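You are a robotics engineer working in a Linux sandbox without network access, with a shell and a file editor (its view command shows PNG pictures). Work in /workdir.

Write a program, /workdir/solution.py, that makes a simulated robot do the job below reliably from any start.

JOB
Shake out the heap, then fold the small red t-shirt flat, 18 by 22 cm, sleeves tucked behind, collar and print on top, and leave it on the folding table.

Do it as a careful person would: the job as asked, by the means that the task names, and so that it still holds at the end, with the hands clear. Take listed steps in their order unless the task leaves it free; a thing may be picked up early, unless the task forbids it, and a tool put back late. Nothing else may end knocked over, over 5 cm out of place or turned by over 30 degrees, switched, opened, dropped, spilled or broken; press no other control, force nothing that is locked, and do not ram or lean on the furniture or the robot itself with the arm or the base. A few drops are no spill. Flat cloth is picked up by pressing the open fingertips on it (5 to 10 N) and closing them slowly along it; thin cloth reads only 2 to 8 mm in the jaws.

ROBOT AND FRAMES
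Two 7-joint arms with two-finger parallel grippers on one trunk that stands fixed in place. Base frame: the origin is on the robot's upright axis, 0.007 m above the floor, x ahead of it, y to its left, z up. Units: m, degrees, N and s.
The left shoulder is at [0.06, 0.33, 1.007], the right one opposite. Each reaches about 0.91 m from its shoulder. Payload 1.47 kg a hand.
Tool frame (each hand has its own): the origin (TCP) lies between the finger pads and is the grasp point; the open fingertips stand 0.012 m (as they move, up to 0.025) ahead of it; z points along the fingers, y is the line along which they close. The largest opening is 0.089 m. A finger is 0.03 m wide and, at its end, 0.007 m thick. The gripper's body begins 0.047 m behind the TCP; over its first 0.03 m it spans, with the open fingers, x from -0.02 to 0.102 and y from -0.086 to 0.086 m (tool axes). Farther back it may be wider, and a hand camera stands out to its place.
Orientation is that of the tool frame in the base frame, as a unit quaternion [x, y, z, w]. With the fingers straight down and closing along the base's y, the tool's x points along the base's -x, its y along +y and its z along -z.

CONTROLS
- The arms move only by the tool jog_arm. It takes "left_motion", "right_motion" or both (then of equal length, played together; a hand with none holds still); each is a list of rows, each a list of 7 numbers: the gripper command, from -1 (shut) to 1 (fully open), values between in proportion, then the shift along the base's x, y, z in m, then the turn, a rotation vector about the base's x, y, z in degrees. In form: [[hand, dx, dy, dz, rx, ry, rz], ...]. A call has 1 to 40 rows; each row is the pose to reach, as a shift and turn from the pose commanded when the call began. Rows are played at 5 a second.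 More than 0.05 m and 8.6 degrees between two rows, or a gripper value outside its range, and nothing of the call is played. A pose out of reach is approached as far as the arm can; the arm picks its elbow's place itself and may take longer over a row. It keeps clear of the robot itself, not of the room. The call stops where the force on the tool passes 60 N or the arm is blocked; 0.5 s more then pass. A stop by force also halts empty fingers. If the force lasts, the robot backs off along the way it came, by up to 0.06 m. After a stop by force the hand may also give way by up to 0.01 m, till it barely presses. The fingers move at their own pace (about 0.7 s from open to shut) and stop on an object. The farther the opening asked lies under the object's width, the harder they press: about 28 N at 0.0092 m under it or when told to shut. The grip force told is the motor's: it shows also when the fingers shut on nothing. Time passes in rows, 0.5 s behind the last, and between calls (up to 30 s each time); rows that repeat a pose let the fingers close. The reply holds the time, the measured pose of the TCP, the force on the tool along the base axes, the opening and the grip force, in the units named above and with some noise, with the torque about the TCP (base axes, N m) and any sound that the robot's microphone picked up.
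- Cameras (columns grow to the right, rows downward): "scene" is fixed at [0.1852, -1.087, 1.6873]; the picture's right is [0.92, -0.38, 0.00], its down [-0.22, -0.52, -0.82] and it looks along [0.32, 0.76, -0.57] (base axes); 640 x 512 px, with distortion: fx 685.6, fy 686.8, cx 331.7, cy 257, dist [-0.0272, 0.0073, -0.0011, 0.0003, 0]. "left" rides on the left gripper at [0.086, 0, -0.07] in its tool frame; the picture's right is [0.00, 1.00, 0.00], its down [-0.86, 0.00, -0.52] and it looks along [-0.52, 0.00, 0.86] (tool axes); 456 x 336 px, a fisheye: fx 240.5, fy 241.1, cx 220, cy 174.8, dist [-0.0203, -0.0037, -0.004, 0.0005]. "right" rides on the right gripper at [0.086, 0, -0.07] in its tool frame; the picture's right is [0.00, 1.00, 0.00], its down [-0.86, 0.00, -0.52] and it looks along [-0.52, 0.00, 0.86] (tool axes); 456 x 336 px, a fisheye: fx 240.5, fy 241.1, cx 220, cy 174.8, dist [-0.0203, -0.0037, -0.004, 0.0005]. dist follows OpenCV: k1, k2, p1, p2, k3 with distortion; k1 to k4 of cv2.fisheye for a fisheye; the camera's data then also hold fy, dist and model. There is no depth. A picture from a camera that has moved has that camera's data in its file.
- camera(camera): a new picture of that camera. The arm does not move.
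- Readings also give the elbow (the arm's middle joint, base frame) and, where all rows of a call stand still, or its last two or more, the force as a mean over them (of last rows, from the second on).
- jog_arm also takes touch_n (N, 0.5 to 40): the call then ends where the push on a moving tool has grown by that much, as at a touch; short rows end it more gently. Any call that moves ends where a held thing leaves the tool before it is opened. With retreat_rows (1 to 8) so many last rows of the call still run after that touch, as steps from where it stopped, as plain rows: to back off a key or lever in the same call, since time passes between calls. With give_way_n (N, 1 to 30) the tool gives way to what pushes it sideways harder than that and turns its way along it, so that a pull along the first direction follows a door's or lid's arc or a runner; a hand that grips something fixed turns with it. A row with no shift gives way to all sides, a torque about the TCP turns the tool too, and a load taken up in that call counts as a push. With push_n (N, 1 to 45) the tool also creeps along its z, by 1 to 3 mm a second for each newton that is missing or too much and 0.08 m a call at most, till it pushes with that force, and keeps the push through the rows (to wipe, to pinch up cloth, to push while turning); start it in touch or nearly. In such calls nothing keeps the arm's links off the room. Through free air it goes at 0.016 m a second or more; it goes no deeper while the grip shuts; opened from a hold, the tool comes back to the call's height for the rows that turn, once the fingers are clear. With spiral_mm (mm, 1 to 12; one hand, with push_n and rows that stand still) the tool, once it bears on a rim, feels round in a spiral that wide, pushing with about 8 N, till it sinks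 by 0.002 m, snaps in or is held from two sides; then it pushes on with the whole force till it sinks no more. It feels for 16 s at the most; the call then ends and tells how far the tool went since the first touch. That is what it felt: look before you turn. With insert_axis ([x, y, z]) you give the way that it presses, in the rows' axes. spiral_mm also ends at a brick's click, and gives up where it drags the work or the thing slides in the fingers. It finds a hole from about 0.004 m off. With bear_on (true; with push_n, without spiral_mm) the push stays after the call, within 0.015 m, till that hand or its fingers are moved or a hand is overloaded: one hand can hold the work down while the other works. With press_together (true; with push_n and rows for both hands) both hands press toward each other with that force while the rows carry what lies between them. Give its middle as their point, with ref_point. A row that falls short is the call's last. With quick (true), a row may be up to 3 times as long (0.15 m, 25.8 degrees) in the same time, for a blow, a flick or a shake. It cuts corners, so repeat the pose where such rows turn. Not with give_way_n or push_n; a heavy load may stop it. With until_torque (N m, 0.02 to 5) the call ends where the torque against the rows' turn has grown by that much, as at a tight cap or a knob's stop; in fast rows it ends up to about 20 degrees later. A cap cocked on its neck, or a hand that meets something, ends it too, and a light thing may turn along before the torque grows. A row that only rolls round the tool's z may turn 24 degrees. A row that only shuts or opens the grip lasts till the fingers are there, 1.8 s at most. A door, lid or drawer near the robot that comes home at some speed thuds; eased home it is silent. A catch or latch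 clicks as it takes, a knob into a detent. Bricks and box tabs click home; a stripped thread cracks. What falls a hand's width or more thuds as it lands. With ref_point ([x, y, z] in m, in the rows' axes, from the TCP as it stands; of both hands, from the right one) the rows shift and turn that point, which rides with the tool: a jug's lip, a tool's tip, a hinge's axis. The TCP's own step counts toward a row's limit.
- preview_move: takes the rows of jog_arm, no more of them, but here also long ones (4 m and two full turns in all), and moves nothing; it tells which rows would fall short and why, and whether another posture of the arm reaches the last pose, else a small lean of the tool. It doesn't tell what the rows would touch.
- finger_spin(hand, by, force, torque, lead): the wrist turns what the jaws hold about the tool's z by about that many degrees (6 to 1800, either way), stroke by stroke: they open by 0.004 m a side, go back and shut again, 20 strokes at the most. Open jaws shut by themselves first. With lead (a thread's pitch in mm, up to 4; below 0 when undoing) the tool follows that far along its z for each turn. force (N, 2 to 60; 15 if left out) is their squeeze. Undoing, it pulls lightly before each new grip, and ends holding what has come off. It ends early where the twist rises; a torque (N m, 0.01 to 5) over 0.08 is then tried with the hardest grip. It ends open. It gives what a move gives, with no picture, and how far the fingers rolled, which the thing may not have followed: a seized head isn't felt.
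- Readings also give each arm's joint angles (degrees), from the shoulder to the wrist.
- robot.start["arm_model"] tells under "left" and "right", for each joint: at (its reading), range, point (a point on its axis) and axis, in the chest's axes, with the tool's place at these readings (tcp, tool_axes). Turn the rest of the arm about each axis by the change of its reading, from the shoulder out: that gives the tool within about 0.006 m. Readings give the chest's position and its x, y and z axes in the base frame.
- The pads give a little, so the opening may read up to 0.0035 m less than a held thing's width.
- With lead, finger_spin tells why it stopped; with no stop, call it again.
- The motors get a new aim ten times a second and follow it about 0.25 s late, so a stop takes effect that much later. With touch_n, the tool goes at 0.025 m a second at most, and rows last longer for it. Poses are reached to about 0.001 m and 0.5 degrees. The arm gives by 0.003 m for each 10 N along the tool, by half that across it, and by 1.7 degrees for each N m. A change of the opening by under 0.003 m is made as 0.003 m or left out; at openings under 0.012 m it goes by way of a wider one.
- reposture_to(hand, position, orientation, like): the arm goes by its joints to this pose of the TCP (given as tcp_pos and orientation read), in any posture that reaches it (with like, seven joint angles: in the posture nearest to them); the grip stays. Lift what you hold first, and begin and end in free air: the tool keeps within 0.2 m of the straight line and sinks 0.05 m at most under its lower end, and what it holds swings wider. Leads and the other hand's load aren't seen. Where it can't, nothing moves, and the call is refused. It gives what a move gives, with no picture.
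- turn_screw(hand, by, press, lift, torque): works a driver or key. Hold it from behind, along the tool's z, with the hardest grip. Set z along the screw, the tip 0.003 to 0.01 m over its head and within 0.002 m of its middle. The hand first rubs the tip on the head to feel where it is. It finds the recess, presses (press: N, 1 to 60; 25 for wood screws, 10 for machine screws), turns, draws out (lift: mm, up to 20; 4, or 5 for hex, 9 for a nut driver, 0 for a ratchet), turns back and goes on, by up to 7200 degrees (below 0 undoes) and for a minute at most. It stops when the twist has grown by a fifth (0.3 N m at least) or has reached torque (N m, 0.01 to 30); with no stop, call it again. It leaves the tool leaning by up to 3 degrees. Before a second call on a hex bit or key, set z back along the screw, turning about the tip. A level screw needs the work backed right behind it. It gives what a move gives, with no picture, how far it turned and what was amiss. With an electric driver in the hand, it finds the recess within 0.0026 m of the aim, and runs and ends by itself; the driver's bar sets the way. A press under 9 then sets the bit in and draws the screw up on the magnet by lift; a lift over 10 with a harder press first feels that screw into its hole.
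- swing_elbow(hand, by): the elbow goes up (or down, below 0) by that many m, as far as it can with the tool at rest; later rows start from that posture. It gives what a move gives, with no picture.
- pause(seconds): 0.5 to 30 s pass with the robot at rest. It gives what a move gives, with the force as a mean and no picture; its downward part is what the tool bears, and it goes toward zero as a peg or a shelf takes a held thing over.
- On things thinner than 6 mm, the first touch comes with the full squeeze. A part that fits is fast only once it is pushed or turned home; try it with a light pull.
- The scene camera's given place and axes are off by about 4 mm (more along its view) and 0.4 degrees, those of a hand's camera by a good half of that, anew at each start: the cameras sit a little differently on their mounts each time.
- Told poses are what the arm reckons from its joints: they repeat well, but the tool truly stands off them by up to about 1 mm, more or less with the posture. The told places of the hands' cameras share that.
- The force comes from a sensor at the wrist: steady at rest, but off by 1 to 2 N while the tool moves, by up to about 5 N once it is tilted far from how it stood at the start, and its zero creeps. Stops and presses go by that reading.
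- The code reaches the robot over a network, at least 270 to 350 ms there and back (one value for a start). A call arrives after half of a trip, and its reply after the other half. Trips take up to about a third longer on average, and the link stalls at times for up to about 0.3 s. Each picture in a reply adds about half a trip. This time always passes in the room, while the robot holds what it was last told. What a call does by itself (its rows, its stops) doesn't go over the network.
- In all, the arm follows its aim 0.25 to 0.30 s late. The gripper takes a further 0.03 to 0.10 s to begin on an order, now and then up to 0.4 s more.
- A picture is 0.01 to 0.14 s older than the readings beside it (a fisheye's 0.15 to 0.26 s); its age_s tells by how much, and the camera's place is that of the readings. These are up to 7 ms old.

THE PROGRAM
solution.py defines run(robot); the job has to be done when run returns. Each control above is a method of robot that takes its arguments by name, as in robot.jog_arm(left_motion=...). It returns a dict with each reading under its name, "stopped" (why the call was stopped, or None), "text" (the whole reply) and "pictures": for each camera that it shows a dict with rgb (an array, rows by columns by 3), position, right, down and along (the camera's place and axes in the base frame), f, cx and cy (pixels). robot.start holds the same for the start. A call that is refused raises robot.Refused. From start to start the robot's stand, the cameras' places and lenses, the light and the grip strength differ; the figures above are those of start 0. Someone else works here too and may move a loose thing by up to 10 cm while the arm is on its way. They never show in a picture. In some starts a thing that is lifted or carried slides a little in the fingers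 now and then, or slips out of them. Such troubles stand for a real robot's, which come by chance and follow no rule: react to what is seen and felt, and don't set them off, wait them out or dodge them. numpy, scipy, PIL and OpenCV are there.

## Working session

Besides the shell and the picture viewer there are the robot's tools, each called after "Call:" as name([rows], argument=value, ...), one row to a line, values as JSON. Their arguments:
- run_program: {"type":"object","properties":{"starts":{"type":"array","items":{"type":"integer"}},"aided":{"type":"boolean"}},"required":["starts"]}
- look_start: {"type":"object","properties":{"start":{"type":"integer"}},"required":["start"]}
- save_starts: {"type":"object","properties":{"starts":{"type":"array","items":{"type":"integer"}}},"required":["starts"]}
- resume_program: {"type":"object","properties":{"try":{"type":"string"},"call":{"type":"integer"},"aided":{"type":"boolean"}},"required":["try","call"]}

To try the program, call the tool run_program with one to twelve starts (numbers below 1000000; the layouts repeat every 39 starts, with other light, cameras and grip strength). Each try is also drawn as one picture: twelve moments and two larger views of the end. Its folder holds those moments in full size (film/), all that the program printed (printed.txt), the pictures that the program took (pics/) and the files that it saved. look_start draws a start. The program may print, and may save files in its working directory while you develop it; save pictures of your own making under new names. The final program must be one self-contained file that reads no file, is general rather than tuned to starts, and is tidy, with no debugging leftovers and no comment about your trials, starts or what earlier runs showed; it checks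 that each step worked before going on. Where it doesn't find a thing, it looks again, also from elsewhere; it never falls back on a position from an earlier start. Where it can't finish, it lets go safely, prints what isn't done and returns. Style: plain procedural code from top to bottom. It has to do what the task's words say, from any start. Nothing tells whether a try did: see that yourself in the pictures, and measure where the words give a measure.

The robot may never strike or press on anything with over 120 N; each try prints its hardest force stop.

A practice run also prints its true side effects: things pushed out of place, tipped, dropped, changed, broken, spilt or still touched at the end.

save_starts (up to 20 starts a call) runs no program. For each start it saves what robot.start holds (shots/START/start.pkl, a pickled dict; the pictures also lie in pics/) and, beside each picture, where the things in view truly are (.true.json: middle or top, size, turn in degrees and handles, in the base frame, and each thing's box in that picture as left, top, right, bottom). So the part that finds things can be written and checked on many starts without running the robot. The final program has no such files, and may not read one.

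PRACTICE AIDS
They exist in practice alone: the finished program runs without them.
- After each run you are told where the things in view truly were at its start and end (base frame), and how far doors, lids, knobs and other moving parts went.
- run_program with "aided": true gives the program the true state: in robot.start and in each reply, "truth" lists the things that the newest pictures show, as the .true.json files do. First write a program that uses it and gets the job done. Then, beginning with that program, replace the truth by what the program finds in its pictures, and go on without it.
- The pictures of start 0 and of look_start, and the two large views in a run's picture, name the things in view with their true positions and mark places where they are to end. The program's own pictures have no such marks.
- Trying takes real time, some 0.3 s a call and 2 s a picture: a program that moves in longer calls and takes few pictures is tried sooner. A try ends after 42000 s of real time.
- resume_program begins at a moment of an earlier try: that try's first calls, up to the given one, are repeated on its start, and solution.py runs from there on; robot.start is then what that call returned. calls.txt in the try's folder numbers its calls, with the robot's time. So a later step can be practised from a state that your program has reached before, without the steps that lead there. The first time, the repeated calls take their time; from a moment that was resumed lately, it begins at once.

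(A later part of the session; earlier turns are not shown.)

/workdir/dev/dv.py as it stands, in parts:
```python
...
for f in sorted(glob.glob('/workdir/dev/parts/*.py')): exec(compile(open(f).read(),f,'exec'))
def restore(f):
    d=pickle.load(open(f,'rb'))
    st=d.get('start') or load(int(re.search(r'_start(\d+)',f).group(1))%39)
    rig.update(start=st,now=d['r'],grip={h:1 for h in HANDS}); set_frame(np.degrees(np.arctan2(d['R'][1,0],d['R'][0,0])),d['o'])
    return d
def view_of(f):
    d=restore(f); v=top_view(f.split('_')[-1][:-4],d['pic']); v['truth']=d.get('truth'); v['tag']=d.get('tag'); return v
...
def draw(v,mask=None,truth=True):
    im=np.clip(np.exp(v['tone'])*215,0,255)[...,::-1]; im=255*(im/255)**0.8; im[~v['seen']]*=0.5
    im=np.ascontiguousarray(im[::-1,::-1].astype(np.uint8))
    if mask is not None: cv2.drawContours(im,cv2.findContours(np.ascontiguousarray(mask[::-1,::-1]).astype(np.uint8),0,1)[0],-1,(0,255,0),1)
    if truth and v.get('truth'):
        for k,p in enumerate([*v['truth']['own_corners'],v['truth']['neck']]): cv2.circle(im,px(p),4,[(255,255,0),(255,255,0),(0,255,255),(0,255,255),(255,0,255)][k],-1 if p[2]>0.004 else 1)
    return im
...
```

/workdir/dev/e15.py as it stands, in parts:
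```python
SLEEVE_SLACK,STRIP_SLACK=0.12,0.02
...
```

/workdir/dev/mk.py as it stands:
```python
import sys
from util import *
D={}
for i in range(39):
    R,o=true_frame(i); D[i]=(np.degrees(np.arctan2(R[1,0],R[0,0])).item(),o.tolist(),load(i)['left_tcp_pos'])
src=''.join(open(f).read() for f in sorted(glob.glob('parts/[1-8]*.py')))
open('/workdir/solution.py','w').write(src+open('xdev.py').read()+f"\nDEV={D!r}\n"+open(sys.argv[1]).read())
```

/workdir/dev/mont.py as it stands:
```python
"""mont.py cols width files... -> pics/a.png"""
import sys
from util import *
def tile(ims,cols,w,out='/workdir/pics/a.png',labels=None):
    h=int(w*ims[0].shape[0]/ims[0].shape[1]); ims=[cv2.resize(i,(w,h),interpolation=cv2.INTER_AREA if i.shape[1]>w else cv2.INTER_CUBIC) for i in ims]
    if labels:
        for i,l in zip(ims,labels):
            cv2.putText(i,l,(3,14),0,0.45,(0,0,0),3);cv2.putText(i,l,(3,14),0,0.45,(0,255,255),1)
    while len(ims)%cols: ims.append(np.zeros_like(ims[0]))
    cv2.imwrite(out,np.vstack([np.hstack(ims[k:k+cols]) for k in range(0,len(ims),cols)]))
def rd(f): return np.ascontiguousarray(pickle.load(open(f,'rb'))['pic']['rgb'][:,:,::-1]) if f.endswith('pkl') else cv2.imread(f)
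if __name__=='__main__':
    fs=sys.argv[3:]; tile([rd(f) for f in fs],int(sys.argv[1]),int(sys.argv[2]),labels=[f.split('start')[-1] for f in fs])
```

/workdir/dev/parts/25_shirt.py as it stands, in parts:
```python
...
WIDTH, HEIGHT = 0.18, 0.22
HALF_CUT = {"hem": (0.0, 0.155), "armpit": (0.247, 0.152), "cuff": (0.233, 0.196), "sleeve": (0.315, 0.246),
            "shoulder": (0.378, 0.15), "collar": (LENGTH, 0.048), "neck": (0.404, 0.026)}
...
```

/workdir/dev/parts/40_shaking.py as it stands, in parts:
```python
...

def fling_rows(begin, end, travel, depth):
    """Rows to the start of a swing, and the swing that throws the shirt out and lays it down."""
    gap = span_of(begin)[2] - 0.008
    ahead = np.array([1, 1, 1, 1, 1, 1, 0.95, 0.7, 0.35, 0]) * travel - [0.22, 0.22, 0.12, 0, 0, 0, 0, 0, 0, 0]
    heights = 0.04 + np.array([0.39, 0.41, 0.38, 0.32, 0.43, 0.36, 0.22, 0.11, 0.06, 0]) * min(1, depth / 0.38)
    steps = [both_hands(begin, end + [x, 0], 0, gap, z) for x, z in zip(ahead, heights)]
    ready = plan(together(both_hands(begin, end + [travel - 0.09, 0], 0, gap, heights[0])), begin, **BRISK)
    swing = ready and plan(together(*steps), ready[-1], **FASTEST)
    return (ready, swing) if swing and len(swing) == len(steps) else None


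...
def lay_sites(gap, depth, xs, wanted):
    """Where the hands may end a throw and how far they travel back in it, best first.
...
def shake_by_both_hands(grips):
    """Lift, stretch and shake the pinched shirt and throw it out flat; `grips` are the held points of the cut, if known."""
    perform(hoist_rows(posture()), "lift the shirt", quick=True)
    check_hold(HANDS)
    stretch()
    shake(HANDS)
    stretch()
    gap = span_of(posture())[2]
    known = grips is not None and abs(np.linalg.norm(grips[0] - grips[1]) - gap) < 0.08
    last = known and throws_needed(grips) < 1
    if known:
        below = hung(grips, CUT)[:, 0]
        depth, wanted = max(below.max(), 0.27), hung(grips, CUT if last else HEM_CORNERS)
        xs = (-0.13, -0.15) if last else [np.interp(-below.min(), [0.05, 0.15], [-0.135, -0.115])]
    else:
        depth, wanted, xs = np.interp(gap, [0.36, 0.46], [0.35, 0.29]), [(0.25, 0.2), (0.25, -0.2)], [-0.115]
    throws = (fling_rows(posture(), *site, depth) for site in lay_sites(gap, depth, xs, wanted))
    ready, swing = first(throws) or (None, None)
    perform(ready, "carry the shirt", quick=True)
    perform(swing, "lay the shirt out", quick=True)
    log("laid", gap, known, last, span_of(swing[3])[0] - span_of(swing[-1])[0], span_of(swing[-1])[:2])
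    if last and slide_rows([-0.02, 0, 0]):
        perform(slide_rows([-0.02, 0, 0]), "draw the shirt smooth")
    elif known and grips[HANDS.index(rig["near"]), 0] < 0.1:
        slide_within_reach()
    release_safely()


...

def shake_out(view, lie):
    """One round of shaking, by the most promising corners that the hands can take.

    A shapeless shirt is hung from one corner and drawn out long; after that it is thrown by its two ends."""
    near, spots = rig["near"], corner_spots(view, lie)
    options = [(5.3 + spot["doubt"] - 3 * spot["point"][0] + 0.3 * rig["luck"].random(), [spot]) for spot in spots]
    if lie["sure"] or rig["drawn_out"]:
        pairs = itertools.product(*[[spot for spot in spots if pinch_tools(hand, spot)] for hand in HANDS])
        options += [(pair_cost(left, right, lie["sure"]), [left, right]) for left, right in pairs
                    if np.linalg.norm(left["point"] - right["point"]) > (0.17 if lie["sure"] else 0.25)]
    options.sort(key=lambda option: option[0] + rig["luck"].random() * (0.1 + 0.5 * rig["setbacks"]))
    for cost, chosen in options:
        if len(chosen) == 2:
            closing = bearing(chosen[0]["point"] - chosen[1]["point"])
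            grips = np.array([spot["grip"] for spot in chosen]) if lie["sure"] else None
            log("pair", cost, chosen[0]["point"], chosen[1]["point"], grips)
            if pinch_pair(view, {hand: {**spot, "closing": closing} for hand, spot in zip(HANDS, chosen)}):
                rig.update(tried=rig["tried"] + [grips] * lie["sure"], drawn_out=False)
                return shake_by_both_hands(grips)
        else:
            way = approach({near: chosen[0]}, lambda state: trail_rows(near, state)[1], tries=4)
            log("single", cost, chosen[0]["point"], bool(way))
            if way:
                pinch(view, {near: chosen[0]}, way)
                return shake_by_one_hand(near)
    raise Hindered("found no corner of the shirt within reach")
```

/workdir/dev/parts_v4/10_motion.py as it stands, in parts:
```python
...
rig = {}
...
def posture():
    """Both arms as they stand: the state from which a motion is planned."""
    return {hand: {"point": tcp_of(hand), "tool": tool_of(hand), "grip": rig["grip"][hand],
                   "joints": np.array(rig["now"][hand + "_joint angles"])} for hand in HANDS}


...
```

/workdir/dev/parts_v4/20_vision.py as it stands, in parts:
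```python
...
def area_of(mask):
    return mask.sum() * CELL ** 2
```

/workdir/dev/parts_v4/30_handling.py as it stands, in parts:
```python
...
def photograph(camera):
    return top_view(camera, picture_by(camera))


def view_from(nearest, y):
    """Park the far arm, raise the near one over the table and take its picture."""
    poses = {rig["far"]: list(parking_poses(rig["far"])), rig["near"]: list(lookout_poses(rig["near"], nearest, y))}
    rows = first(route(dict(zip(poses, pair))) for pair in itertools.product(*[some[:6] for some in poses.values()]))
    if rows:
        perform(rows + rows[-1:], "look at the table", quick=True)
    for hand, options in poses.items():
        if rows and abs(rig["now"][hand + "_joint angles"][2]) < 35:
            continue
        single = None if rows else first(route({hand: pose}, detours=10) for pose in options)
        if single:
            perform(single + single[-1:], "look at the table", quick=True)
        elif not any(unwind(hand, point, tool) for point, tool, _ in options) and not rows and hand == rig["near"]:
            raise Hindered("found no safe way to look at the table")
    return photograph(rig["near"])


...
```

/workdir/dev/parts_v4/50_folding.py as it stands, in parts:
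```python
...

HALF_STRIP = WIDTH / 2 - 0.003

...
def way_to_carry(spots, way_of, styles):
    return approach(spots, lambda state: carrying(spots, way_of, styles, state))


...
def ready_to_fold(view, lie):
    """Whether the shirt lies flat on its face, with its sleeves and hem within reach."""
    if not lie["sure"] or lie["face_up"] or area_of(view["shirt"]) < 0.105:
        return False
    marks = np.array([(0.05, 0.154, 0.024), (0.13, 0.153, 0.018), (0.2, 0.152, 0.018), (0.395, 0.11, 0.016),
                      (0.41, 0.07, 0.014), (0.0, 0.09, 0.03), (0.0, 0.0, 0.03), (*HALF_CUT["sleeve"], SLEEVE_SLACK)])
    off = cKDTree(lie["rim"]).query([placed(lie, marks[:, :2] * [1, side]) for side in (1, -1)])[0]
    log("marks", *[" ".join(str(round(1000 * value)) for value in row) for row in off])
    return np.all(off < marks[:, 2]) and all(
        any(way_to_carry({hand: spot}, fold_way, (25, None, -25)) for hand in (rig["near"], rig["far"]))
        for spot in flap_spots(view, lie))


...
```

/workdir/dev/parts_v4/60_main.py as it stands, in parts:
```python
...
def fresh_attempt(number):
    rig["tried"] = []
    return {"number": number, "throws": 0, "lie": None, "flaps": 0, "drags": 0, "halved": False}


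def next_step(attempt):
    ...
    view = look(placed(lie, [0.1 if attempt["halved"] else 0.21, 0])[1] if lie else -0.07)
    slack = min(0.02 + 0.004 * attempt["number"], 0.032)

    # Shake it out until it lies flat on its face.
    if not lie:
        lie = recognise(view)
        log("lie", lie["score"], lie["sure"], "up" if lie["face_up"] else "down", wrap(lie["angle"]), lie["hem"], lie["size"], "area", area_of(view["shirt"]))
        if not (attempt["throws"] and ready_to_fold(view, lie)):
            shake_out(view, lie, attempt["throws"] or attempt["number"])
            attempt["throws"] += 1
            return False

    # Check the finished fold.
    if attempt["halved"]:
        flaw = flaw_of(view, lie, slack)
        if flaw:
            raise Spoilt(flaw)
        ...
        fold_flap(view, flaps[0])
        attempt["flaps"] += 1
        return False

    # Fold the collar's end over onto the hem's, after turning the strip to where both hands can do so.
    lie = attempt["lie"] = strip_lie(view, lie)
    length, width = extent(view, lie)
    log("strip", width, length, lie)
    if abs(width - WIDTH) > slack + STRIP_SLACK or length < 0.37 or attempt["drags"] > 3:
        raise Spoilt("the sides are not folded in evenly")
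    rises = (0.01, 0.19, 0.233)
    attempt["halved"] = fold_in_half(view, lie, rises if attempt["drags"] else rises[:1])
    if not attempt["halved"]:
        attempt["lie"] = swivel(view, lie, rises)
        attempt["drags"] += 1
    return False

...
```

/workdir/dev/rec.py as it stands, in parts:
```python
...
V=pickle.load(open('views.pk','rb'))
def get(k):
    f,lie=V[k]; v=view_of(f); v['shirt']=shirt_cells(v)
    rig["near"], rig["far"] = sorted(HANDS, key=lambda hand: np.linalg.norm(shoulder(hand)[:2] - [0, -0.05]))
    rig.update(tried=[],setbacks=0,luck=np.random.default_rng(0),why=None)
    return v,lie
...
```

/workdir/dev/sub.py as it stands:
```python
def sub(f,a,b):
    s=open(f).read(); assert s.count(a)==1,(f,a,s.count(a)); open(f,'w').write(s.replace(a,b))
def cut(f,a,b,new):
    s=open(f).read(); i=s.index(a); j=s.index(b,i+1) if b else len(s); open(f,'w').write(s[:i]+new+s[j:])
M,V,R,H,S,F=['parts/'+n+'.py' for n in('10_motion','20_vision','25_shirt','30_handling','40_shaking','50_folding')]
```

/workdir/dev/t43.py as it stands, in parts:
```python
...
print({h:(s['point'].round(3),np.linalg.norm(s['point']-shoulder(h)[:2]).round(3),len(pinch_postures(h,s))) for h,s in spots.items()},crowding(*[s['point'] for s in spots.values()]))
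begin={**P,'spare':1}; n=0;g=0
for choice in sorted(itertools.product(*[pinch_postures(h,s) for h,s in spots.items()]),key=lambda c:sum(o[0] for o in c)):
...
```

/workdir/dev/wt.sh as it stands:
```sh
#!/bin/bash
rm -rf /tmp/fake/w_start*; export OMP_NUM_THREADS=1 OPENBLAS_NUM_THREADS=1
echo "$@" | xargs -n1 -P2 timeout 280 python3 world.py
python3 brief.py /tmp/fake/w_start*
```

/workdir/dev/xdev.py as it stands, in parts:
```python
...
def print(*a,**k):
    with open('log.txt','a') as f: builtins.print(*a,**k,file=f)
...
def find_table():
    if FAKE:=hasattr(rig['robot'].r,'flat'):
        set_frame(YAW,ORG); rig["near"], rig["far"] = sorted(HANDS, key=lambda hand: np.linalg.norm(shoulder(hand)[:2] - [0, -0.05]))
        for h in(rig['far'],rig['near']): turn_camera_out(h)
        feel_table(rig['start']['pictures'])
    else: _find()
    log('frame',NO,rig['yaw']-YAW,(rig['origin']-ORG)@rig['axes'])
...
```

```bash
cd /workdir/dev && sed -i 's/^def restore(f):/def log(*a): pass\ndef restore(f):/' dv.py && python3 t43.py
```

```text
left [-0.27  0.38  0.24] [-32.1 -39.8  33.3 124.   20.7  90.4 -22.6] [-0.58  0.45  0.16]
right [-0.1  -0.05  0.46] [ 35.8  -3.1 -15.4  67.1  -9.1  96.8  21.8] [-0.54 -0.2   0.16]
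{'left': (array([-0.151, -0.211]), np.float64(0.792), 22), 'right': (array([-0.028, -0.235]), np.float64(0.51), 131)} 0.800667275465687
1 [(-60, 30), (-15, 0)] ['arms/0.01', 'arms/0.04', 'OK', 'OK']
13 [(-45, 42), (0, 0)] ['left/reach/-0.01', 'right/room/0.08', 'left/reach/0.10', 'OK']
25 [(-60, 30), (-45, 0)] ['arms/0.01', 'arms/0.04', 'OK', 'OK']
37 [(-15, 42), (-45, 0)] ['left/reach/0.01', 'left/reach/0.07', 'OK', 'OK']
49 [(-15, 42), (30, 0)] ['left/reach/0.01', 'left/reach/0.07', 'OK', 'OK']
61 [(-90, 42), (-15, 0)] ['arms/-0.06', 'arms/-0.08', 'OK', 'arms/-0.13']
73 [(-75, 42), (15, 0)] ['arms/0.03', 'arms/0.04', 'OK', 'arms/0.06']
85 [(-45, 30), (-15, 35)] ['OK', 'OK', 'OK', 'OK']
97 [(-45, 52), (-15, 15)] ['left/reach/-0.18', 'left/reach/-0.12', 'left/reach/-0.13', 'OK']
109 [(-45, 30), (30, 20)] ['arms/0.01', 'arms/0.07', 'OK', 'OK']
121 [(-30, 30), (-30, 35)] ['OK', 'OK', 'OK', 'OK']
133 [(-30, 52), (-30, 15)] ['left/reach/-0.10', 'left/reach/-0.04', 'left/reach/0.03', 'OK']
145 [(-60, 42), (-60, 0)] ['right/room/0.05', 'right/room/0.08', 'OK', 'OK']
157 [(-15, 52), (15, 15)] ['left/reach/-0.03', 'left/reach/0.03', 'OK', 'OK']
169 [(-30, 30), (45, 20)] ['arms/-0.04', 'arms/0.00', 'OK', 'OK']
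181 [(-30, 52), (-60, 0)] ['left/reach/-0.10', 'left/reach/-0.04', 'left/reach/0.03', 'OK']
193 [(-30, 52), (45, 0)] ['left/reach/-0.10', 'left/reach/-0.04', 'left/reach/0.03', 'OK']
205 [(-15, 60), (-30, 15)] ['left/reach/-0.01', 'left/reach/0.05', 'OK', 'OK']
217 [(-45, 52), (45, 0)] ['left/reach/-0.18', 'left/reach/-0.12', 'left/reach/-0.13', 'OK']
229 [(-15, 42), (-30, 35)] ['arms/-0.21', 'arms/-0.22', 'arms/-0.22', 'arms/-0.22']
241 [(-60, 30), (45, 20)] ['arms/-0.04', 'arms/0.00', 'arms/0.05', 'OK']
253 [(-90, 42), (0, 20)] ['right/room/0.08', 'arms/0.09', 'OK', 'OK']
265 [(-90, 60), (-30, 0)] ['arms/0.01', 'arms/0.01', 'OK', 'arms/-0.03']
277 [(-90, 52), (-45, 0)] ['arms/-0.01', 'arms/-0.01', 'OK', 'arms/-0.07']
289 [(-90, 42), (-60, 0)] ['arms/-0.06', 'arms/-0.08', 'OK', 'arms/-0.11']
301 [(-60, 30), (75, 0)] ['arms/-0.06', 'arms/-0.06', 'right/room/0.08', 'arms/-0.09']
313 [(-15, 52), (-75, 0)] ['left/reach/-0.03', 'left/reach/0.03', 'OK', 'OK']
325 [(-75, 42), (30, 20)] ['arms/0.01', 'arms/0.03', 'OK', 'OK']
337 [(-30, 52), (-30, 35)] ['left/reach/-0.10', 'left/reach/-0.04', 'left/reach/0.03', 'OK']
349 [(-15, 52), (45, 15)] ['left/reach/-0.03', 'left/reach/0.03', 'OK', 'OK']
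361 [(-30, 42), (75, 0)] ['left/reach/-0.04', 'left/reach/0.06', 'left/reach/0.10', 'OK']
373 [(-15, 42), (60, 15)] ['left/reach/0.01', 'left/reach/0.07', 'OK', 'OK']
385 [(-30, 60), (30, 20)] ['left/reach/-0.16', 'left/reach/-0.12', 'left/reach/-0.08', 'left/room/0.10']
397 [(-45, 42), (-75, 15)] ['left/reach/-0.01', 'right/room/0.06', 'left/reach/0.10', 'OK']
409 [(-15, 52), (45, 20)] ['left/reach/-0.03', 'left/reach/0.03', 'OK', 'OK']
421 [(-60, 42), (30, 35)] ['left/room/0.08', 'OK', 'OK', 'OK']
433 [(-90, 60), (-30, 15)] ['arms/-0.15', 'arms/-0.15', 'OK', 'arms/-0.15']
445 [(-75, 52), (0, 35)] ['left/room/0.08', 'OK', 'left/room/0.09', 'OK']
457 [(-75, 52), (-75, 0)] ['arms/0.03', 'arms/0.04', 'left/room/0.09', 'arms/0.08']
469 [(-75, 42), (-45, 35)] ['OK', 'OK', 'OK', 'OK']
481 [(-15, 52), (-75, 15)] ['left/reach/-0.03', 'left/reach/0.03', 'OK', 'OK']
493 [(-45, 52), (30, 35)] ['left/reach/-0.18', 'left/reach/-0.12', 'left/reach/-0.13', 'OK']
505 [(-60, 42), (-75, 20)] ['left/room/0.08', 'right/room/0.10', 'OK', 'OK']
517 [(-75, 42), (-90, 0)] ['arms/-0.06', 'arms/-0.08', 'OK', 'arms/-0.09']
529 [(-75, 60), (30, 20)] ['left/reach/0.00', 'OK', 'left/reach/-0.02', 'OK']
541 [(-15, 42), (-75, 30)] ['arms/-0.13', 'arms/-0.13', 'right/room/0.07', 'arms/-0.13']
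553 [(-45, 52), (45, 30)] ['left/reach/-0.18', 'left/reach/-0.12', 'left/reach/-0.13', 'OK']
565 [(-15, 42), (-105, 0)] ['left/reach/0.01', 'left/reach/0.07', 'OK', 'OK']
577 [(-45, 42), (60, 30)] ['left/reach/-0.01', 'right/room/0.07', 'left/reach/0.10', 'OK']
589 [(-30, 60), (60, 15)] ['left/reach/-0.16', 'left/reach/-0.12', 'left/reach/-0.08', 'left/room/0.10']
601 [(-60, 52), (45, 30)] ['left/reach/-0.12', 'arms/-0.05', 'left/reach/0.00', 'arms/-0.06']
613 [(-105, 60), (-30, 20)] ['arms/0.01', 'arms/0.03', 'left/room/0.03', 'arms/0.04']
625 [(-15, 60), (45, 30)] ['left/reach/-0.01', 'left/reach/0.05', 'OK', 'OK']
637 [(-45, 42), (-90, 20)] ['left/reach/-0.01', 'left/reach/0.10', 'left/reach/0.10', 'OK']
649 [(-15, 60), (30, 42)] ['arms/-0.17', 'arms/-0.17', 'right/reach/0.08', 'arms/-0.19']
661 [(-60, 52), (-60, 35)] ['left/reach/-0.12', 'left/reach/0.09', 'left/reach/0.00', 'OK']
673 [(-15, 52), (-75, 30)] ['left/reach/-0.03', 'left/reach/0.03', 'right/room/0.07', 'OK']
685 [(-30, 52), (30, 52)] ['arms/-0.18', 'arms/-0.18', 'left/reach/0.03', 'arms/-0.19']
697 [(-15, 42), (-120, 0)] ['left/reach/0.01', 'left/reach/0.07', 'OK', 'OK']
709 [(-75, 42), (75, 15)] ['arms/-0.10', 'arms/-0.10', 'OK', 'arms/-0.11']
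721 [(-45, 30), (60, 52)] ['arms/-0.20', 'arms/-0.20', 'OK', 'arms/-0.20']
733 [(-45, 42), (-120, 0)] ['left/reach/-0.01', 'right/room/0.08', 'left/reach/0.10', 'OK']
745 [(-45, 52), (-105, 0)] ['left/reach/-0.18', 'left/reach/-0.12', 'left/reach/-0.13', 'OK']
757 [(-15, 52), (60, 35)] ['left/reach/-0.03', 'left/reach/0.03', 'arms/-0.15', 'OK']
769 [(-75, 60), (-75, 15)] ['left/reach/0.00', 'arms/0.04', 'left/reach/-0.02', 'arms/0.03']
781 [(-30, 30), (105, 30)] ['arms/-0.05', 'arms/0.01', 'OK', 'OK']
793 [(-30, 60), (-60, 42)] ['left/reach/-0.16', 'left/reach/-0.12', 'left/reach/-0.08', 'arms/-0.03']
805 [(-15, 60), (-75, 30)] ['left/reach/-0.01', 'left/reach/0.05', 'right/room/0.07', 'OK']
817 [(-30, 60), (30, 52)] ['left/reach/-0.16', 'left/reach/-0.12', 'left/reach/-0.08', 'arms/-0.17']
829 [(-45, 30), (105, 30)] ['arms/-0.03', 'arms/0.05', 'OK', 'OK']
841 [(-15, 52), (90, 20)] ['left/reach/-0.03', 'left/reach/0.03', 'right/room/0.07', 'OK']
853 [(-75, 30), (-90, 35)] ['arms/-0.00', 'arms/-0.01', 'OK', 'arms/-0.02']
865 [(-60, 52), (-90, 20)] ['left/reach/-0.12', 'left/reach/0.09', 'left/reach/0.00', 'OK']
877 [(-15, 42), (60, 52)] ['arms/-0.03', 'arms/-0.03', 'OK', 'arms/-0.02']
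889 [(-75, 60), (-60, 35)] ['left/reach/0.00', 'OK', 'left/reach/-0.02', 'OK']
901 [(-15, 60), (60, 35)] ['left/reach/-0.01', 'left/reach/0.05', 'right/room/0.07', 'OK']
913 [(-105, 60), (15, 35)] ['arms/-0.08', 'arms/-0.08', 'arms/-0.02', 'arms/0.06']
925 [(-45, 52), (60, 42)] ['left/reach/-0.18', 'left/reach/-0.12', 'left/reach/-0.13', 'OK']
937 [(-90, 42), (-75, 35)] ['arms/-0.01', 'arms/0.01', 'OK', 'arms/0.00']
949 [(-45, 30), (75, 52)] ['arms/-0.12', 'arms/-0.12', 'OK', 'arms/-0.10']
961 [(-60, 52), (90, 20)] ['left/reach/-0.12', 'left/reach/0.09', 'left/reach/0.00', 'OK']
973 [(-15, 60), (90, 20)] ['left/reach/-0.01', 'left/reach/0.05', 'right/room/0.07', 'OK']
985 [(-60, 42), (60, 52)] ['arms/-0.07', 'arms/-0.03', 'OK', 'arms/-0.02']
997 [(-30, 60), (-120, 0)] ['left/reach/-0.16', 'left/reach/-0.12', 'left/reach/-0.08', 'left/room/0.10']
1009 [(-15, 52), (90, 30)] ['left/reach/-0.03', 'left/reach/0.03', 'OK', 'OK']
1021 [(-105, 52), (-75, 20)] ['arms/-0.10', 'arms/-0.10', 'left/room/0.05', 'arms/-0.11']
1033 [(-45, 30), (105, 42)] ['arms/-0.00', 'arms/0.07', 'OK', 'OK']
1045 [(-30, 30), (-105, 42)] ['arms/-0.22', 'arms/-0.22', 'arms/-0.22', 'arms/-0.22']
1057 [(-45, 42), (60, 60)] ['arms/-0.07', 'arms/-0.07', 'left/reach/0.10', 'arms/-0.08']
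1069 [(-30, 60), (-90, 30)] ['left/reach/-0.16', 'left/reach/-0.12', 'left/reach/-0.08', 'left/room/0.10']
1081 [(-75, 42), (-105, 20)] ['arms/-0.08', 'arms/-0.08', 'OK', 'arms/-0.11']
1093 [(-60, 30), (105, 42)] ['right/room/0.07', 'right/room/0.08', 'OK', 'OK']
1105 [(-90, 52), (90, 15)] ['arms/-0.10', 'arms/-0.10', 'OK', 'arms/-0.11']
1117 [(-75, 30), (75, 52)] ['arms/-0.07', 'arms/-0.07', 'OK', 'arms/-0.08']
1129 [(-75, 30), (-105, 35)] ['arms/-0.10', 'arms/-0.10', 'OK', 'arms/-0.10']
1141 [(-30, 30), (90, 60)] ['arms/-0.05', 'arms/-0.03', 'OK', 'OK']
1153 [(-30, 30), (120, 42)] ['arms/0.07', 'right/room/0.10', 'OK', 'OK']
1165 [(-15, 52), (60, 60)] ['left/reach/-0.03', 'left/reach/0.03', 'OK', 'OK']
1177 [(-45, 30), (90, 60)] ['arms/-0.02', 'right/room/0.07', 'OK', 'OK']
1189 [(-75, 42), (105, 30)] ['arms/0.06', 'arms/0.07', 'OK', 'OK']
1201 [(-15, 42), (90, 52)] ['left/reach/0.01', 'left/reach/0.07', 'OK', 'OK']
1213 [(-90, 42), (60, 52)] ['arms/-0.16', 'arms/-0.17', 'OK', 'arms/-0.17']
1225 [(-90, 60), (-90, 20)] ['arms/-0.05', 'arms/-0.06', 'OK', 'arms/-0.09']
1237 [(-75, 60), (105, 15)] ['left/reach/0.00', 'arms/0.08', 'left/reach/-0.02', 'OK']
1249 [(-15, 60), (-90, 42)] ['left/reach/-0.01', 'left/reach/0.05', 'right/room/0.02', 'OK']
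1261 [(-15, 42), (-120, 35)] ['left/reach/0.01', 'left/reach/0.07', 'OK', 'OK']
1273 [(-30, 60), (105, 30)] ['left/reach/-0.16', 'left/reach/-0.12', 'left/reach/-0.08', 'left/room/0.10']
1285 [(-15, 60), (60, 60)] ['left/reach/-0.01', 'left/reach/0.05', 'OK', 'OK']
1297 [(-90, 52), (45, 60)] ['arms/-0.18', 'arms/-0.18', 'OK', 'arms/-0.18']
1309 [(-30, 60), (-105, 30)] ['left/reach/-0.16', 'left/reach/-0.12', 'left/reach/-0.08', 'left/room/0.10']
1321 [(-30, 52), (105, 42)] ['left/reach/-0.10', 'left/reach/-0.04', 'left/reach/0.03', 'OK']
1333 [(-30, 52), (-120, 30)] ['left/reach/-0.10', 'left/reach/-0.04', 'left/reach/0.03', 'OK']
1345 [(-90, 60), (75, 30)] ['arms/-0.10', 'arms/-0.10', 'OK', 'arms/-0.11']
1357 [(-30, 42), (-120, 42)] ['left/reach/-0.04', 'left/reach/0.06', 'arms/-0.20', 'OK']
1369 [(-105, 60), (90, 15)] ['arms/-0.14', 'arms/-0.15', 'left/room/0.03', 'arms/-0.15']
1381 [(-75, 42), (90, 52)] ['arms/0.02', 'arms/0.04', 'OK', 'arms/0.06']
1393 [(-15, 60), (120, 30)] ['left/reach/-0.01', 'left/reach/0.05', 'OK', 'OK']
1405 [(-60, 42), (120, 42)] ['left/room/0.08', 'right/room/0.10', 'OK', 'OK']
1417 [(-60, 52), (90, 52)] ['left/reach/-0.12', 'right/room/0.07', 'left/reach/0.00', 'OK']
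1429 [(-15, 60), (90, 52)] ['left/reach/-0.01', 'left/reach/0.05', 'OK', 'OK']
1441 [(-30, 52), (120, 42)] ['left/reach/-0.10', 'left/reach/-0.04', 'left/reach/0.03', 'OK']
1453 [(-30, 60), (-105, 42)] ['left/reach/-0.16', 'left/reach/-0.12', 'left/reach/-0.08', 'left/room/0.10']
1465 [(-45, 52), (105, 52)] ['left/reach/-0.18', 'left/reach/-0.12', 'left/reach/-0.13', 'OK']
1477 [(-60, 30), (120, 60)] ['right/room/0.09', 'right/room/0.10', 'OK', 'OK']
1489 [(-45, 52), (-120, 42)] ['left/reach/-0.18', 'left/reach/-0.12', 'left/reach/-0.13', 'OK']
1501 [(-90, 52), (-105, 35)] ['arms/-0.10', 'arms/-0.10', 'OK', 'arms/-0.13']
1513 [(-105, 52), (105, 30)] ['arms/-0.07', 'arms/-0.08', 'left/room/0.05', 'arms/-0.08']
1525 [(-45, 52), (105, 60)] ['left/reach/-0.18', 'left/reach/-0.12', 'left/reach/-0.13', 'OK']
1537 [(-30, 60), (-105, 52)] ['left/reach/-0.16', 'left/reach/-0.12', 'left/reach/-0.08', 'left/room/0.10']
1549 [(-45, 52), (-105, 60)] ['left/reach/-0.18', 'left/reach/-0.12', 'left/reach/-0.13', 'OK']
1561 [(-90, 52), (-120, 35)] ['arms/-0.17', 'arms/-0.17', 'OK', 'arms/-0.17']
1573 [(-60, 52), (-120, 52)] ['left/reach/-0.12', 'left/reach/0.09', 'left/reach/0.00', 'OK']
1585 [(-90, 52), (105, 52)] ['arms/0.04', 'arms/0.04', 'OK', 'OK']
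1597 [(-105, 60), (75, 52)] ['arms/-0.12', 'arms/-0.12', 'left/room/0.03', 'arms/-0.13']
1609 [(-30, 60), (-120, 60)] ['left/reach/-0.16', 'arms/-0.17', 'arms/-0.20', 'left/room/0.10']
1621 [(-90, 60), (105, 60)] ['arms/0.04', 'arms/0.05', 'OK', 'OK']
1633 [(-105, 60), (120, 52)] ['arms/0.04', 'arms/0.03', 'left/room/0.03', 'OK']
1634 1248
```

```bash
cd /workdir/dev && python3 - <<'E'
s=open('t43.py').read(); s=s[:s.index("begin={**P")]+'''
def tracer(n):
    f=getattr(dv,n)
    def w(*a,**k):
        r=f(*a,**k); OUT.append(n[:4]+(':ok'+str(r[-1]['left']['joints'].round().astype(int).tolist()) if r else ':'+'/'.join(x if isinstance(x,str) else str(x.round(2).tolist()) for x in rig['why']))); return r
    setattr(dv,n,w)
OUT=[]
for n in('route','descent','carrying'): tracer(n)
print(bool(way_to_carry(spots,fold_way,(None,-25))))
print('\\n'.join([o for o in OUT if not o.startswith('carr:ok')][:24]))
'''
open('t43.py','w').write(s)
E
python3 t43.py
```

```text
left [-0.27  0.38  0.24] [-32.1 -39.8  33.3 124.   20.7  90.4 -22.6] [-0.58  0.45  0.16]
right [-0.1  -0.05  0.46] [ 35.8  -3.1 -15.4  67.1  -9.1  96.8  21.8] [-0.54 -0.2   0.16]
{'left': (array([-0.151, -0.211]), np.float64(0.792), 22), 'right': (array([-0.028, -0.235]), np.float64(0.51), 131)} 0.800667275465687
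False
rout:left/reach/[-0.21, 0.03, 0.29]
rout:left/reach/[-0.2, 0.04, 0.2]
rout:left/reach/[-0.21, 0.03, 0.3]
rout:left/reach/[-0.25, 0.03, 0.16]
rout:left/reach/[-0.21, 0.03, 0.29]
rout:left/reach/[-0.22, 0.05, 0.17]
rout:left/reach/[-0.21, 0.03, 0.3]
rout:left/reach/[-0.22, -0.0, 0.19]
rout:left/reach/[-0.21, 0.03, 0.29]
rout:left/reach/[-0.28, -0.01, 0.21]
rout:left/reach/[-0.2, 0.02, 0.3]
rout:left/room/[-0.32, 0.55, 0.27]
rout:left/reach/[-0.22, 0.03, 0.3]
rout:left/reach/[-0.17, 0.02, 0.23]
rout:left/reach/[-0.22, 0.03, 0.3]
rout:left/room/[-0.22, 0.5, 0.21]
rout:left/reach/[-0.21, 0.03, 0.3]
rout:left/room/[-0.24, 0.54, 0.26]
rout:left/reach/[-0.21, 0.03, 0.29]
rout:left/reach/[-0.19, 0.0, 0.24]
rout:left/reach/[-0.2, 0.03, 0.3]
rout:left/reach/[-0.19, 0.08, 0.19]
rout:left/reach/[-0.21, 0.03, 0.29]
rout:left/reach/[-0.17, 0.08, 0.24]
```

```bash
cd /workdir/dev && python3 - <<'E'
from sub import *
sub(H,'''abs(rig["now"][hand + "_joint angles"][2]) < 35''','''abs(rig["now"][hand + "_joint angles"][2]) < (5 if rig["setbacks"] else 20)''')
J='parts/60_main.py'
sub(J,'''    rig["tried"] = []
''','''    rig.update(tried=[], drawn_out=False)
''')
sub(J,'shake_out(view, lie, attempt["throws"] or attempt["number"])','shake_out(view, lie)')
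sub('xdev.py',"if FAKE:=hasattr(rig['robot'].r,'flat'):","if 'flat' in dir(rig['robot'].r):")
E
python3 - <<'E'
import os; os.chdir('/workdir/dev')
from dv import *
ims=[];lab=[]
for r,L in (('1',(22,26,28,30,32,34,37)),('4',(26,28,30,32,35))):
  for n in L:
    v=view_of(f'../runs/022_start{r}/s{n:03d}_top_right.pkl'); ims.append(draw(v)[65:330,225:505]); lab.append(f'{r}.{n}')
tile(ims,4,480,labels=lab)
E
awk '/s022/{p=1} p' ../runs/022_start1/log.txt | grep "marks\|edges\|strip\|pinch\|==" | cut -c1-150
```

```text
== s022 229s 0.77 0.029
   marks 36 42 50 25 6 5 7 153 5 1 3 3 2 21 7 17
247s/3659 pinch l[-0.173, 0.016, 0.029]w6.8 r[-0.18, -0.231, 0.027]w6.4
== s026 267s 0.84 0.023
   marks 17 5 1 1 4 12 11 61 6 1 2 4 3 2 11 76
   edges (0.170 -0.161) ([-0.03, -0.181] [0.026, 0.156] [-0.019, -0.115] [0.023, 0.138])
   edges (0.165 -0.167) ([-0.015, -0.162] [0.016, 0.179] [-0.013, -0.144] [0.01, 0.11])
283s/3978 pinch r[0.164, 0.06, 0.031]w5.6
== s028 292s 0.68 0.036
   edges (0.086 -0.156) ([0.029, 0.139] [-0.015, -0.07] [0.03, 0.144])
302s/4105 pinch r[0.119, -0.264, 0.028]w3.6
== s030 315s 0.55 0.037
   edges (0.084 -0.084) ([-0.012, -0.094] [0.019, 0.144])
325s/4306 pinch r[-0.179, -0.2, 0.028]w3.6
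== s032 332s 0.49 0.036
   edges (0.083 -0.085) ([-0.011, -0.055])
346s/4477 pinch r[-0.164, 0.049, 0.029]w4.8
== s034 354s 0.47 0.035
   edges (0.083 -0.086) ()
   strip 0.178 0.439 {hem:[-0.193, -0.037] size:1.000 angle:349.389}
372s/4641 pinch l[-0.175, -0.089, 0.03]w6.8 r[0.204, -0.036, 0.031]w4.0
== s037 380s 0.44 0.037
```

View /workdir/pics/a.png

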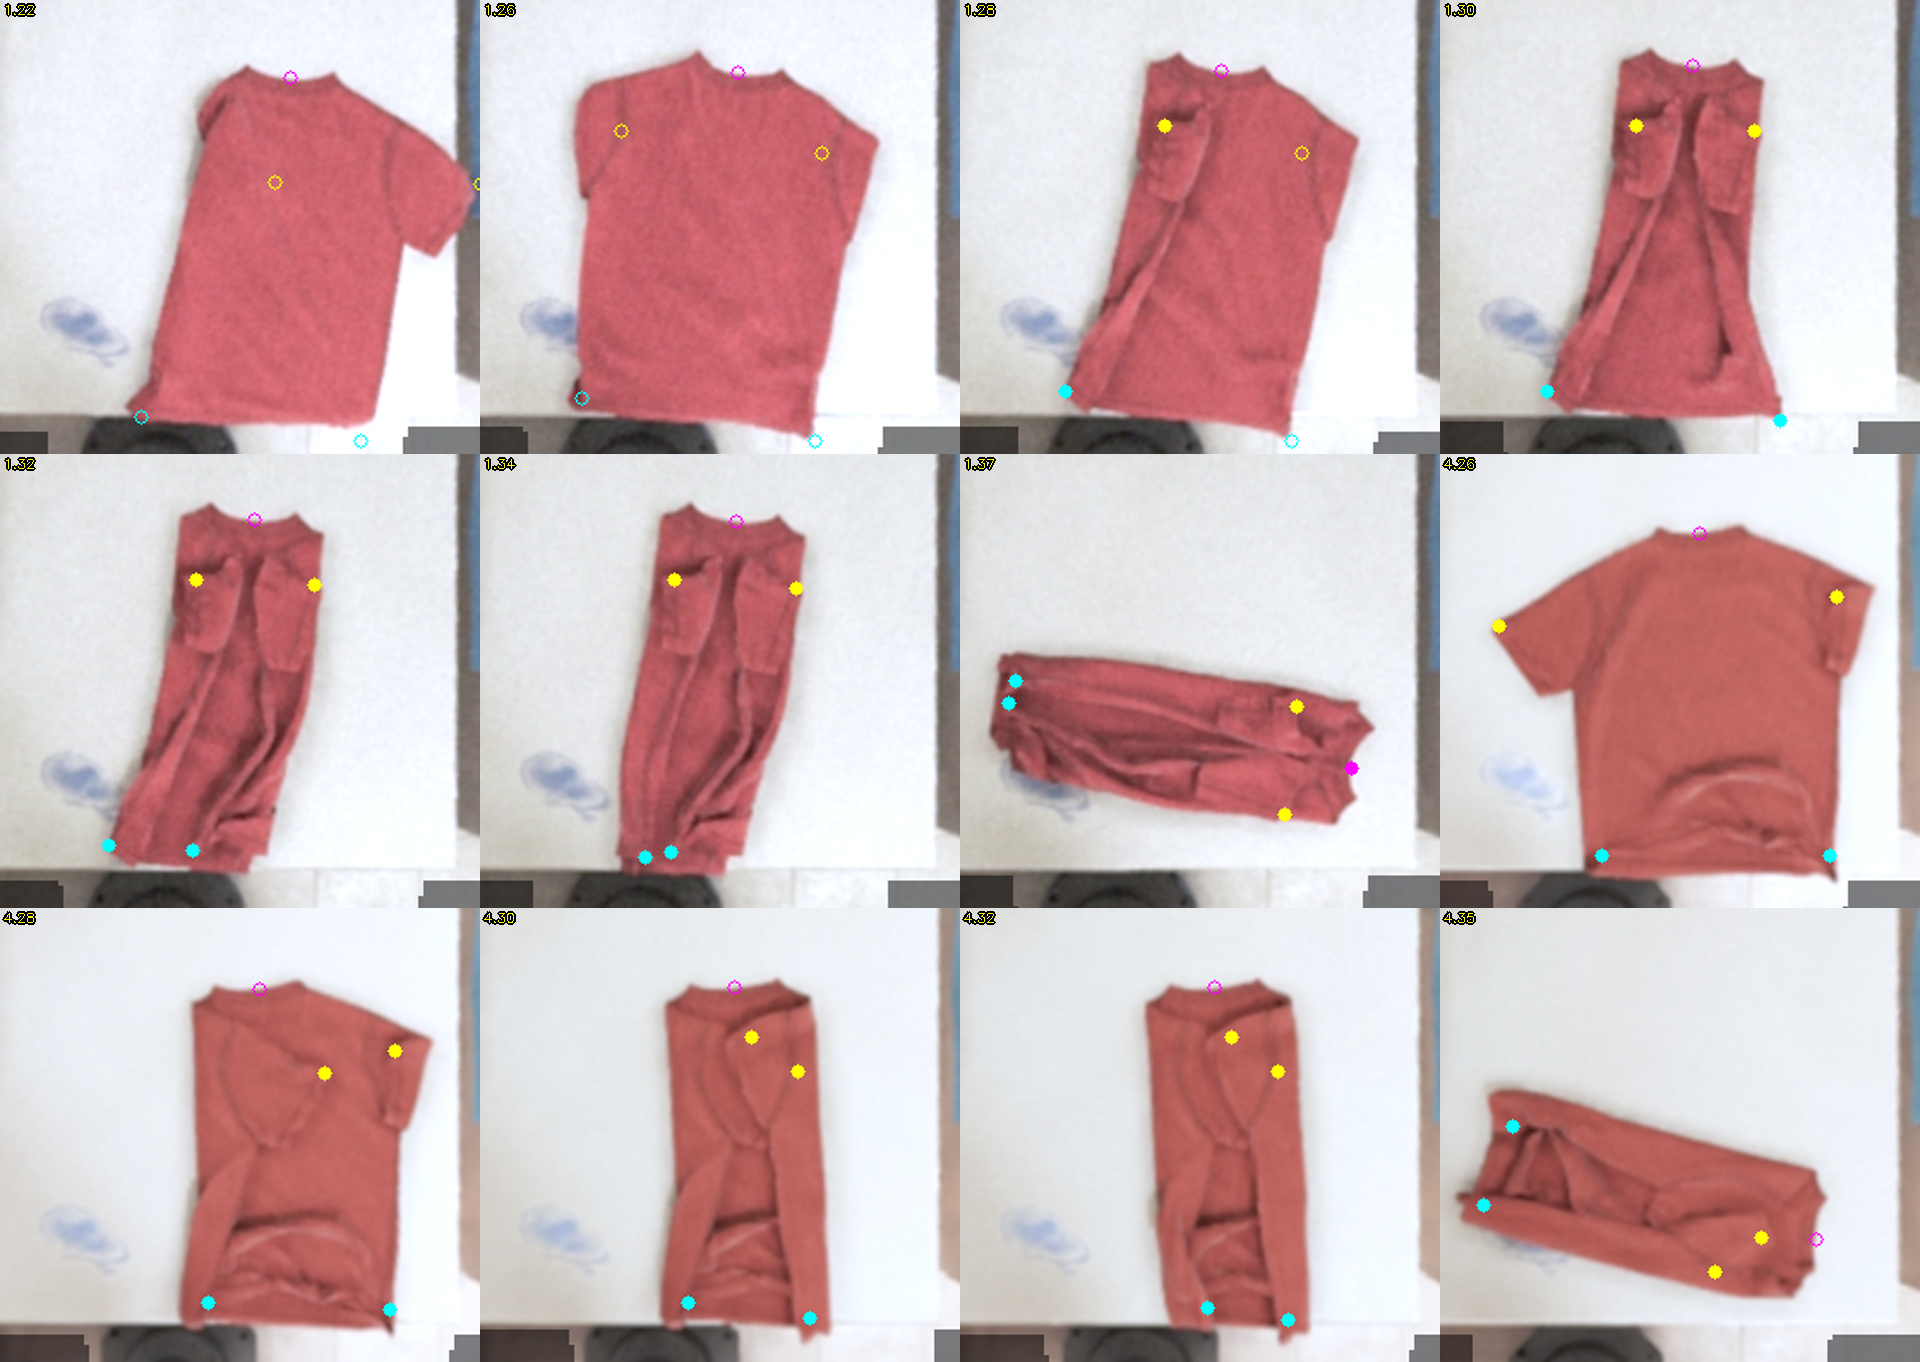

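```bash
cd /workdir/dev && python3 - <<'E'
from sub import *
sub(F,'HALF_STRIP = WIDTH / 2 - 0.003','HALF_STRIP = WIDTH / 2 + 0.002')
sub(F,'area_of(view["shirt"]) < 0.105','area_of(view["shirt"]) < 0.117 * lie["size"] ** 2')
sub(F,'''(0.0, 0.0, 0.03), (*HALF_CUT["sleeve"], SLEEVE_SLACK)])''','''(0.0, 0.0, 0.03), (0.33, 0.17, 0.045)])''')
sub(S,'def fling_rows(begin, end, travel, depth):','def fling_rows(begin, end, travel, depth, backswing):')
sub(S,'''* travel - [0.22, 0.22, 0.12, 0, 0, 0, 0, 0, 0, 0]
''','''* travel
    ahead[:3] -= backswing * np.array([1, 1, 0.55])
''')
sub(S,'end + [travel - 0.09, 0]','end + [travel - 0.4 * backswing, 0]')
sub(S,'''    throws = (fling_rows(posture(), *site, depth) for site in lay_sites(gap, depth, xs, wanted))
''','''    sites = lay_sites(gap, depth, xs, wanted)
    throws = (fling_rows(posture(), *site, depth, backswing)
              for some in (sites[:12], sites[12:]) for backswing in (0.22, 0.14, 0.05) for site in some)
''')
sub('parts/60_main.py','slack + STRIP_SLACK','slack + 0.015')
E
cat > t44.py <<'E'
"""replay decisions"""
from rec import *
import dv,time
class Done(Exception): pass
def pinch(view,spots,way): raise Done(spots)
dv.pinch=pinch
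L=[]
dv.log=lambda *a:L.append(a)
for k in V:
    if any(re.search(a,k) for a in sys.argv[1:]) and V[k][1]['sure'] and V[k][1]['score']>0.33:
        v,lie=get(k); lie['sure']=True; rig['drawn_out']=False; L.clear(); t=time.time()
        if ready_to_fold(v,lie): print(k,'READY',round(area_of(v['shirt'])/lie['size']**2,3),v['truth'] and v['truth']['lies_open']); continue
        try: shake_out(v,lie)
        except Done as e: n=len(e.args[0])
        except Hindered: n='H'
        print(k[3:],' '.join((''.join(map(name,a[4])) if a[0]=='pair' else 'one')+f':{a[1]:.1f}' for a in L if a[0] in('pair','single')),n,f'{time.time()-t:.0f}s')
E
export OMP_NUM_THREADS=1; (python3 t44.py '22\.(0|1|15|20)s' > /tmp/a.txt &  python3 t44.py '22\.(3|4|5|6|7|9)s' > /tmp/b.txt; wait); cat /tmp/a.txt /tmp/b.txt | paste - - | column -t -s$'\t'
```

```text
bash: column: command not found
```

```bash
cat /tmp/a.txt /tmp/b.txt | paste -d'|' - - -
```

```text
0s009 NlTr:3.3 2 0s|0s013 AlHl:2.6 2 1s|0s017 HlHr:1.7 NlCr:3.3 2 3s
0s023 NrHr:3.7 2 1s|0s027 Hr?l:2.4 TrCl:3.2 2 2s|0s031 HrHl:2.0 2 2s
0s035 HlHr:0.8 HrHl:1.6 2 2s|0s039 HlHr:0.3 1 4s|22.0s043 READY 0.139 0.94
1s010 HrTr:2.6 2 1s|1s014 Hl?r:1.6 2 1s|1s018 HlHr:0.6 1 4s
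1s022 HlHr:1.1 2 1s|22.1s026 READY 0.129 0.84|15s007 HlHr:0.2 2 1s
15s011 ?lHr:1.1 1 1s|15s015 Hl?r:0.9 2 1s|22.15s019 READY 0.136 0.91
20s007 HlTl:2.9 HlCl:3.0 SrTl:3.6 2 2s|20s011 CrHr:3.2 2 1s|20s015 HrHl:1.6 ArHr:3.5 ArCl:3.7 2 4s
20s025 SrCl:3.5 2 1s|20s029 ClHl:2.6 AlHl:3.2 ?rHr:3.7 2 2s|20s033 HrHl:1.8 NrAl:3.9 NrHr:4.0 HrNr:4.3 NrHl:4.3 2 4s
3s007 HrCr:2.5 2 1s|3s011 Hr?l:2.3 2 1s|4s007 CrHr:2.9 2 1s
4s011 HrHl:1.9 NlHl:3.2 2 4s|4s018 ?lTl:2.1 2 1s|4s022 HlHr:0.8 1 3s
22.4s026 READY 0.134 0.86|5s009 HrCr:2.6 2 0s|5s015 HlHr:0.6 2 1s
5s021 Hr?l:2.2 Cr?l:4.0 2 1s|5s033 TrHr:2.4 2 1s|5s039 HlHr:0.6 2 1s
5s045 Hl?r:1.5 2 1s|6s007 TlHl:3.1 2 1s|6s011 HrHl:1.7 2 0s
6s015 ?lHr:1.2 1 1s|6s019 ?l?r:1.1 2 4s|7s007 ArCl:3.6 2 1s
9s009 NlTl:3.2 2 1s|9s016 TrHr:2.9 2 1s|9s020 AlHl:2.9 2 1s
9s024 HlHr:0.8 SlHl:2.7 2 2s|9s028 HlHr:0.8 CrHr:2.9 2 3s|
```

```bash
cd /workdir/dev && cat > e16.py <<'E'
CAP1,CAP2,WALL=900,1100,6000
def variant(): pass
_flaw=flaw_of
def flaw_of(*a):
    photograph('scene'); f=_flaw(*a); print('done' if not f else 'Not',f); return f
E
python3 mk.py e16.py && time ./wt.sh 0 20 3 2 | cut -c1-400; grep -h "slide\|laid" /tmp/fake/w_start{0,20,2}/log.txt | head -30
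```

```text
0 189s |.18 |.16 |.42 ?? |.74 HlTl |.92 |.92 HlHrs |.92 Fr |.68 Fr |.45 . . . . . . . . SW |.45 S.010 |.24 rect 0.169 0.219 0.985 82.160 done None The shirt is shaken out and folded, and lies on the table wi
2 173s |.14 |.23 ?? |.62 ?lTl |.88 |.88 HlHrs |.88 Fr |.65 Fr |.45 . . SW |.45 . S.010 |.25 rect 0.174 0.218 0.908 53.800 done None The shirt is shaken out and folded, and lies on the table wi
3 192s |.16 |.2 ?? |.56 -Tl?l |.86 HrHl |.86 HlHrs |.86 Fl |.64 Fl |.46 . . SW |.46 S.010 |.24 rect 0.178 0.206 0.978 77.240 done None The shirt is shaken out and folded, and lies on the table wi
20 910s |.22 |.34 ?? |.57 NlHl |.78 NrCl |.8 --NrHr |.76 -NrCl |.8 ---NrHr |.76 ---NrHl |.62 NlHl |.76 -NrCl |.79 ----NrHr |.76 ---NrCl |.8 ---NrHr |.76 ---NrHl |.63 NlHl |.75 NlHl |.75 NlCr |.8 ----NlHl |.75 -NlCr |.8 ---NlHl |.75 -NrCr |.84 -NrHr |.76 NrCl |.8 ----NrHr |.76 -NrCl |.8 --NrHl |.62 NrCr |.83 -NlHl |.75 NlHls |.75 NlCr |.8 ------------NlCrs |.86 -----------NlHr |.63 NrCr |.83 -NlHl 
   laid 0.481 False False [0.12, 0.0] ([-0.115, -0.07] 0.000)
   laid 0.343 True False [0.24, 0.0] ([-0.135, -0.13] 0.000)
   laid 0.314 True True [0.24, 0.0] ([-0.13, -0.1] 0.000)
   laid 0.444 False False [0.12, 0.0] ([-0.115, -0.08] 0.000)
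   laid 0.409 True False [0.12, 0.0] ([-0.115, -0.01] 0.000)
   slide 11 [-0.115, -0.071, 0.04]
   laid 0.312 True False [0.12, 0.0] ([-0.127, 0.04] 0.000)
   laid 0.413 True False [0.14, 0.0] ([-0.115, -0.01] 0.000)
   slide 11 [-0.115, -0.093, 0.04]
   laid 0.314 True False [0.12, 0.0] ([-0.127, 0.04] 0.000)
   laid 0.415 True False [0.14, 0.0] ([-0.115, -0.01] 0.000)
   slide 11 [-0.115, -0.093, 0.04]
   laid 0.453 True False [0.14, 0.0] ([-0.115, -0.03] 0.000)
   slide 11 [-0.115, -0.132, 0.04]
   laid 0.425 True False [0.14, 0.0] ([-0.115, -0.01] 0.000)
   slide 11 [-0.115, -0.078, 0.04]
   laid 0.317 True False [0.12, 0.0] ([-0.127, 0.04] 0.000)
   laid 0.415 True False [0.14, 0.0] ([-0.115, -0.01] 0.000)
   slide 11 [-0.115, -0.093, 0.04]
   laid 0.313 True False [0.12, 0.0] ([-0.127, 0.04] 0.000)
   laid 0.415 True False [0.14, 0.0] ([-0.115, -0.01] 0.000)
   slide 11 [-0.115, -0.093, 0.04]
   laid 0.454 True False [0.14, 0.0] ([-0.115, -0.03] 0.000)
   slide 11 [-0.115, -0.133, 0.04]
   laid 0.424 True False [0.14, 0.0] ([-0.115, -0.01] 0.000)
   slide 11 [-0.115, -0.078, 0.04]
   laid 0.423 True False [0.14, 0.0] ([-0.115, -0.01] 0.000)
   slide 11 [-0.115, -0.117, 0.04]
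   laid 0.314 True False [0.12, 0.0] ([-0.127, 0.04] 0.000)
   laid 0.417 True False [0.14, 0.0] ([-0.115, -0.01] 0.000)
real	2m18.349s
user	3m15.873s
sys	0m2.670s
```

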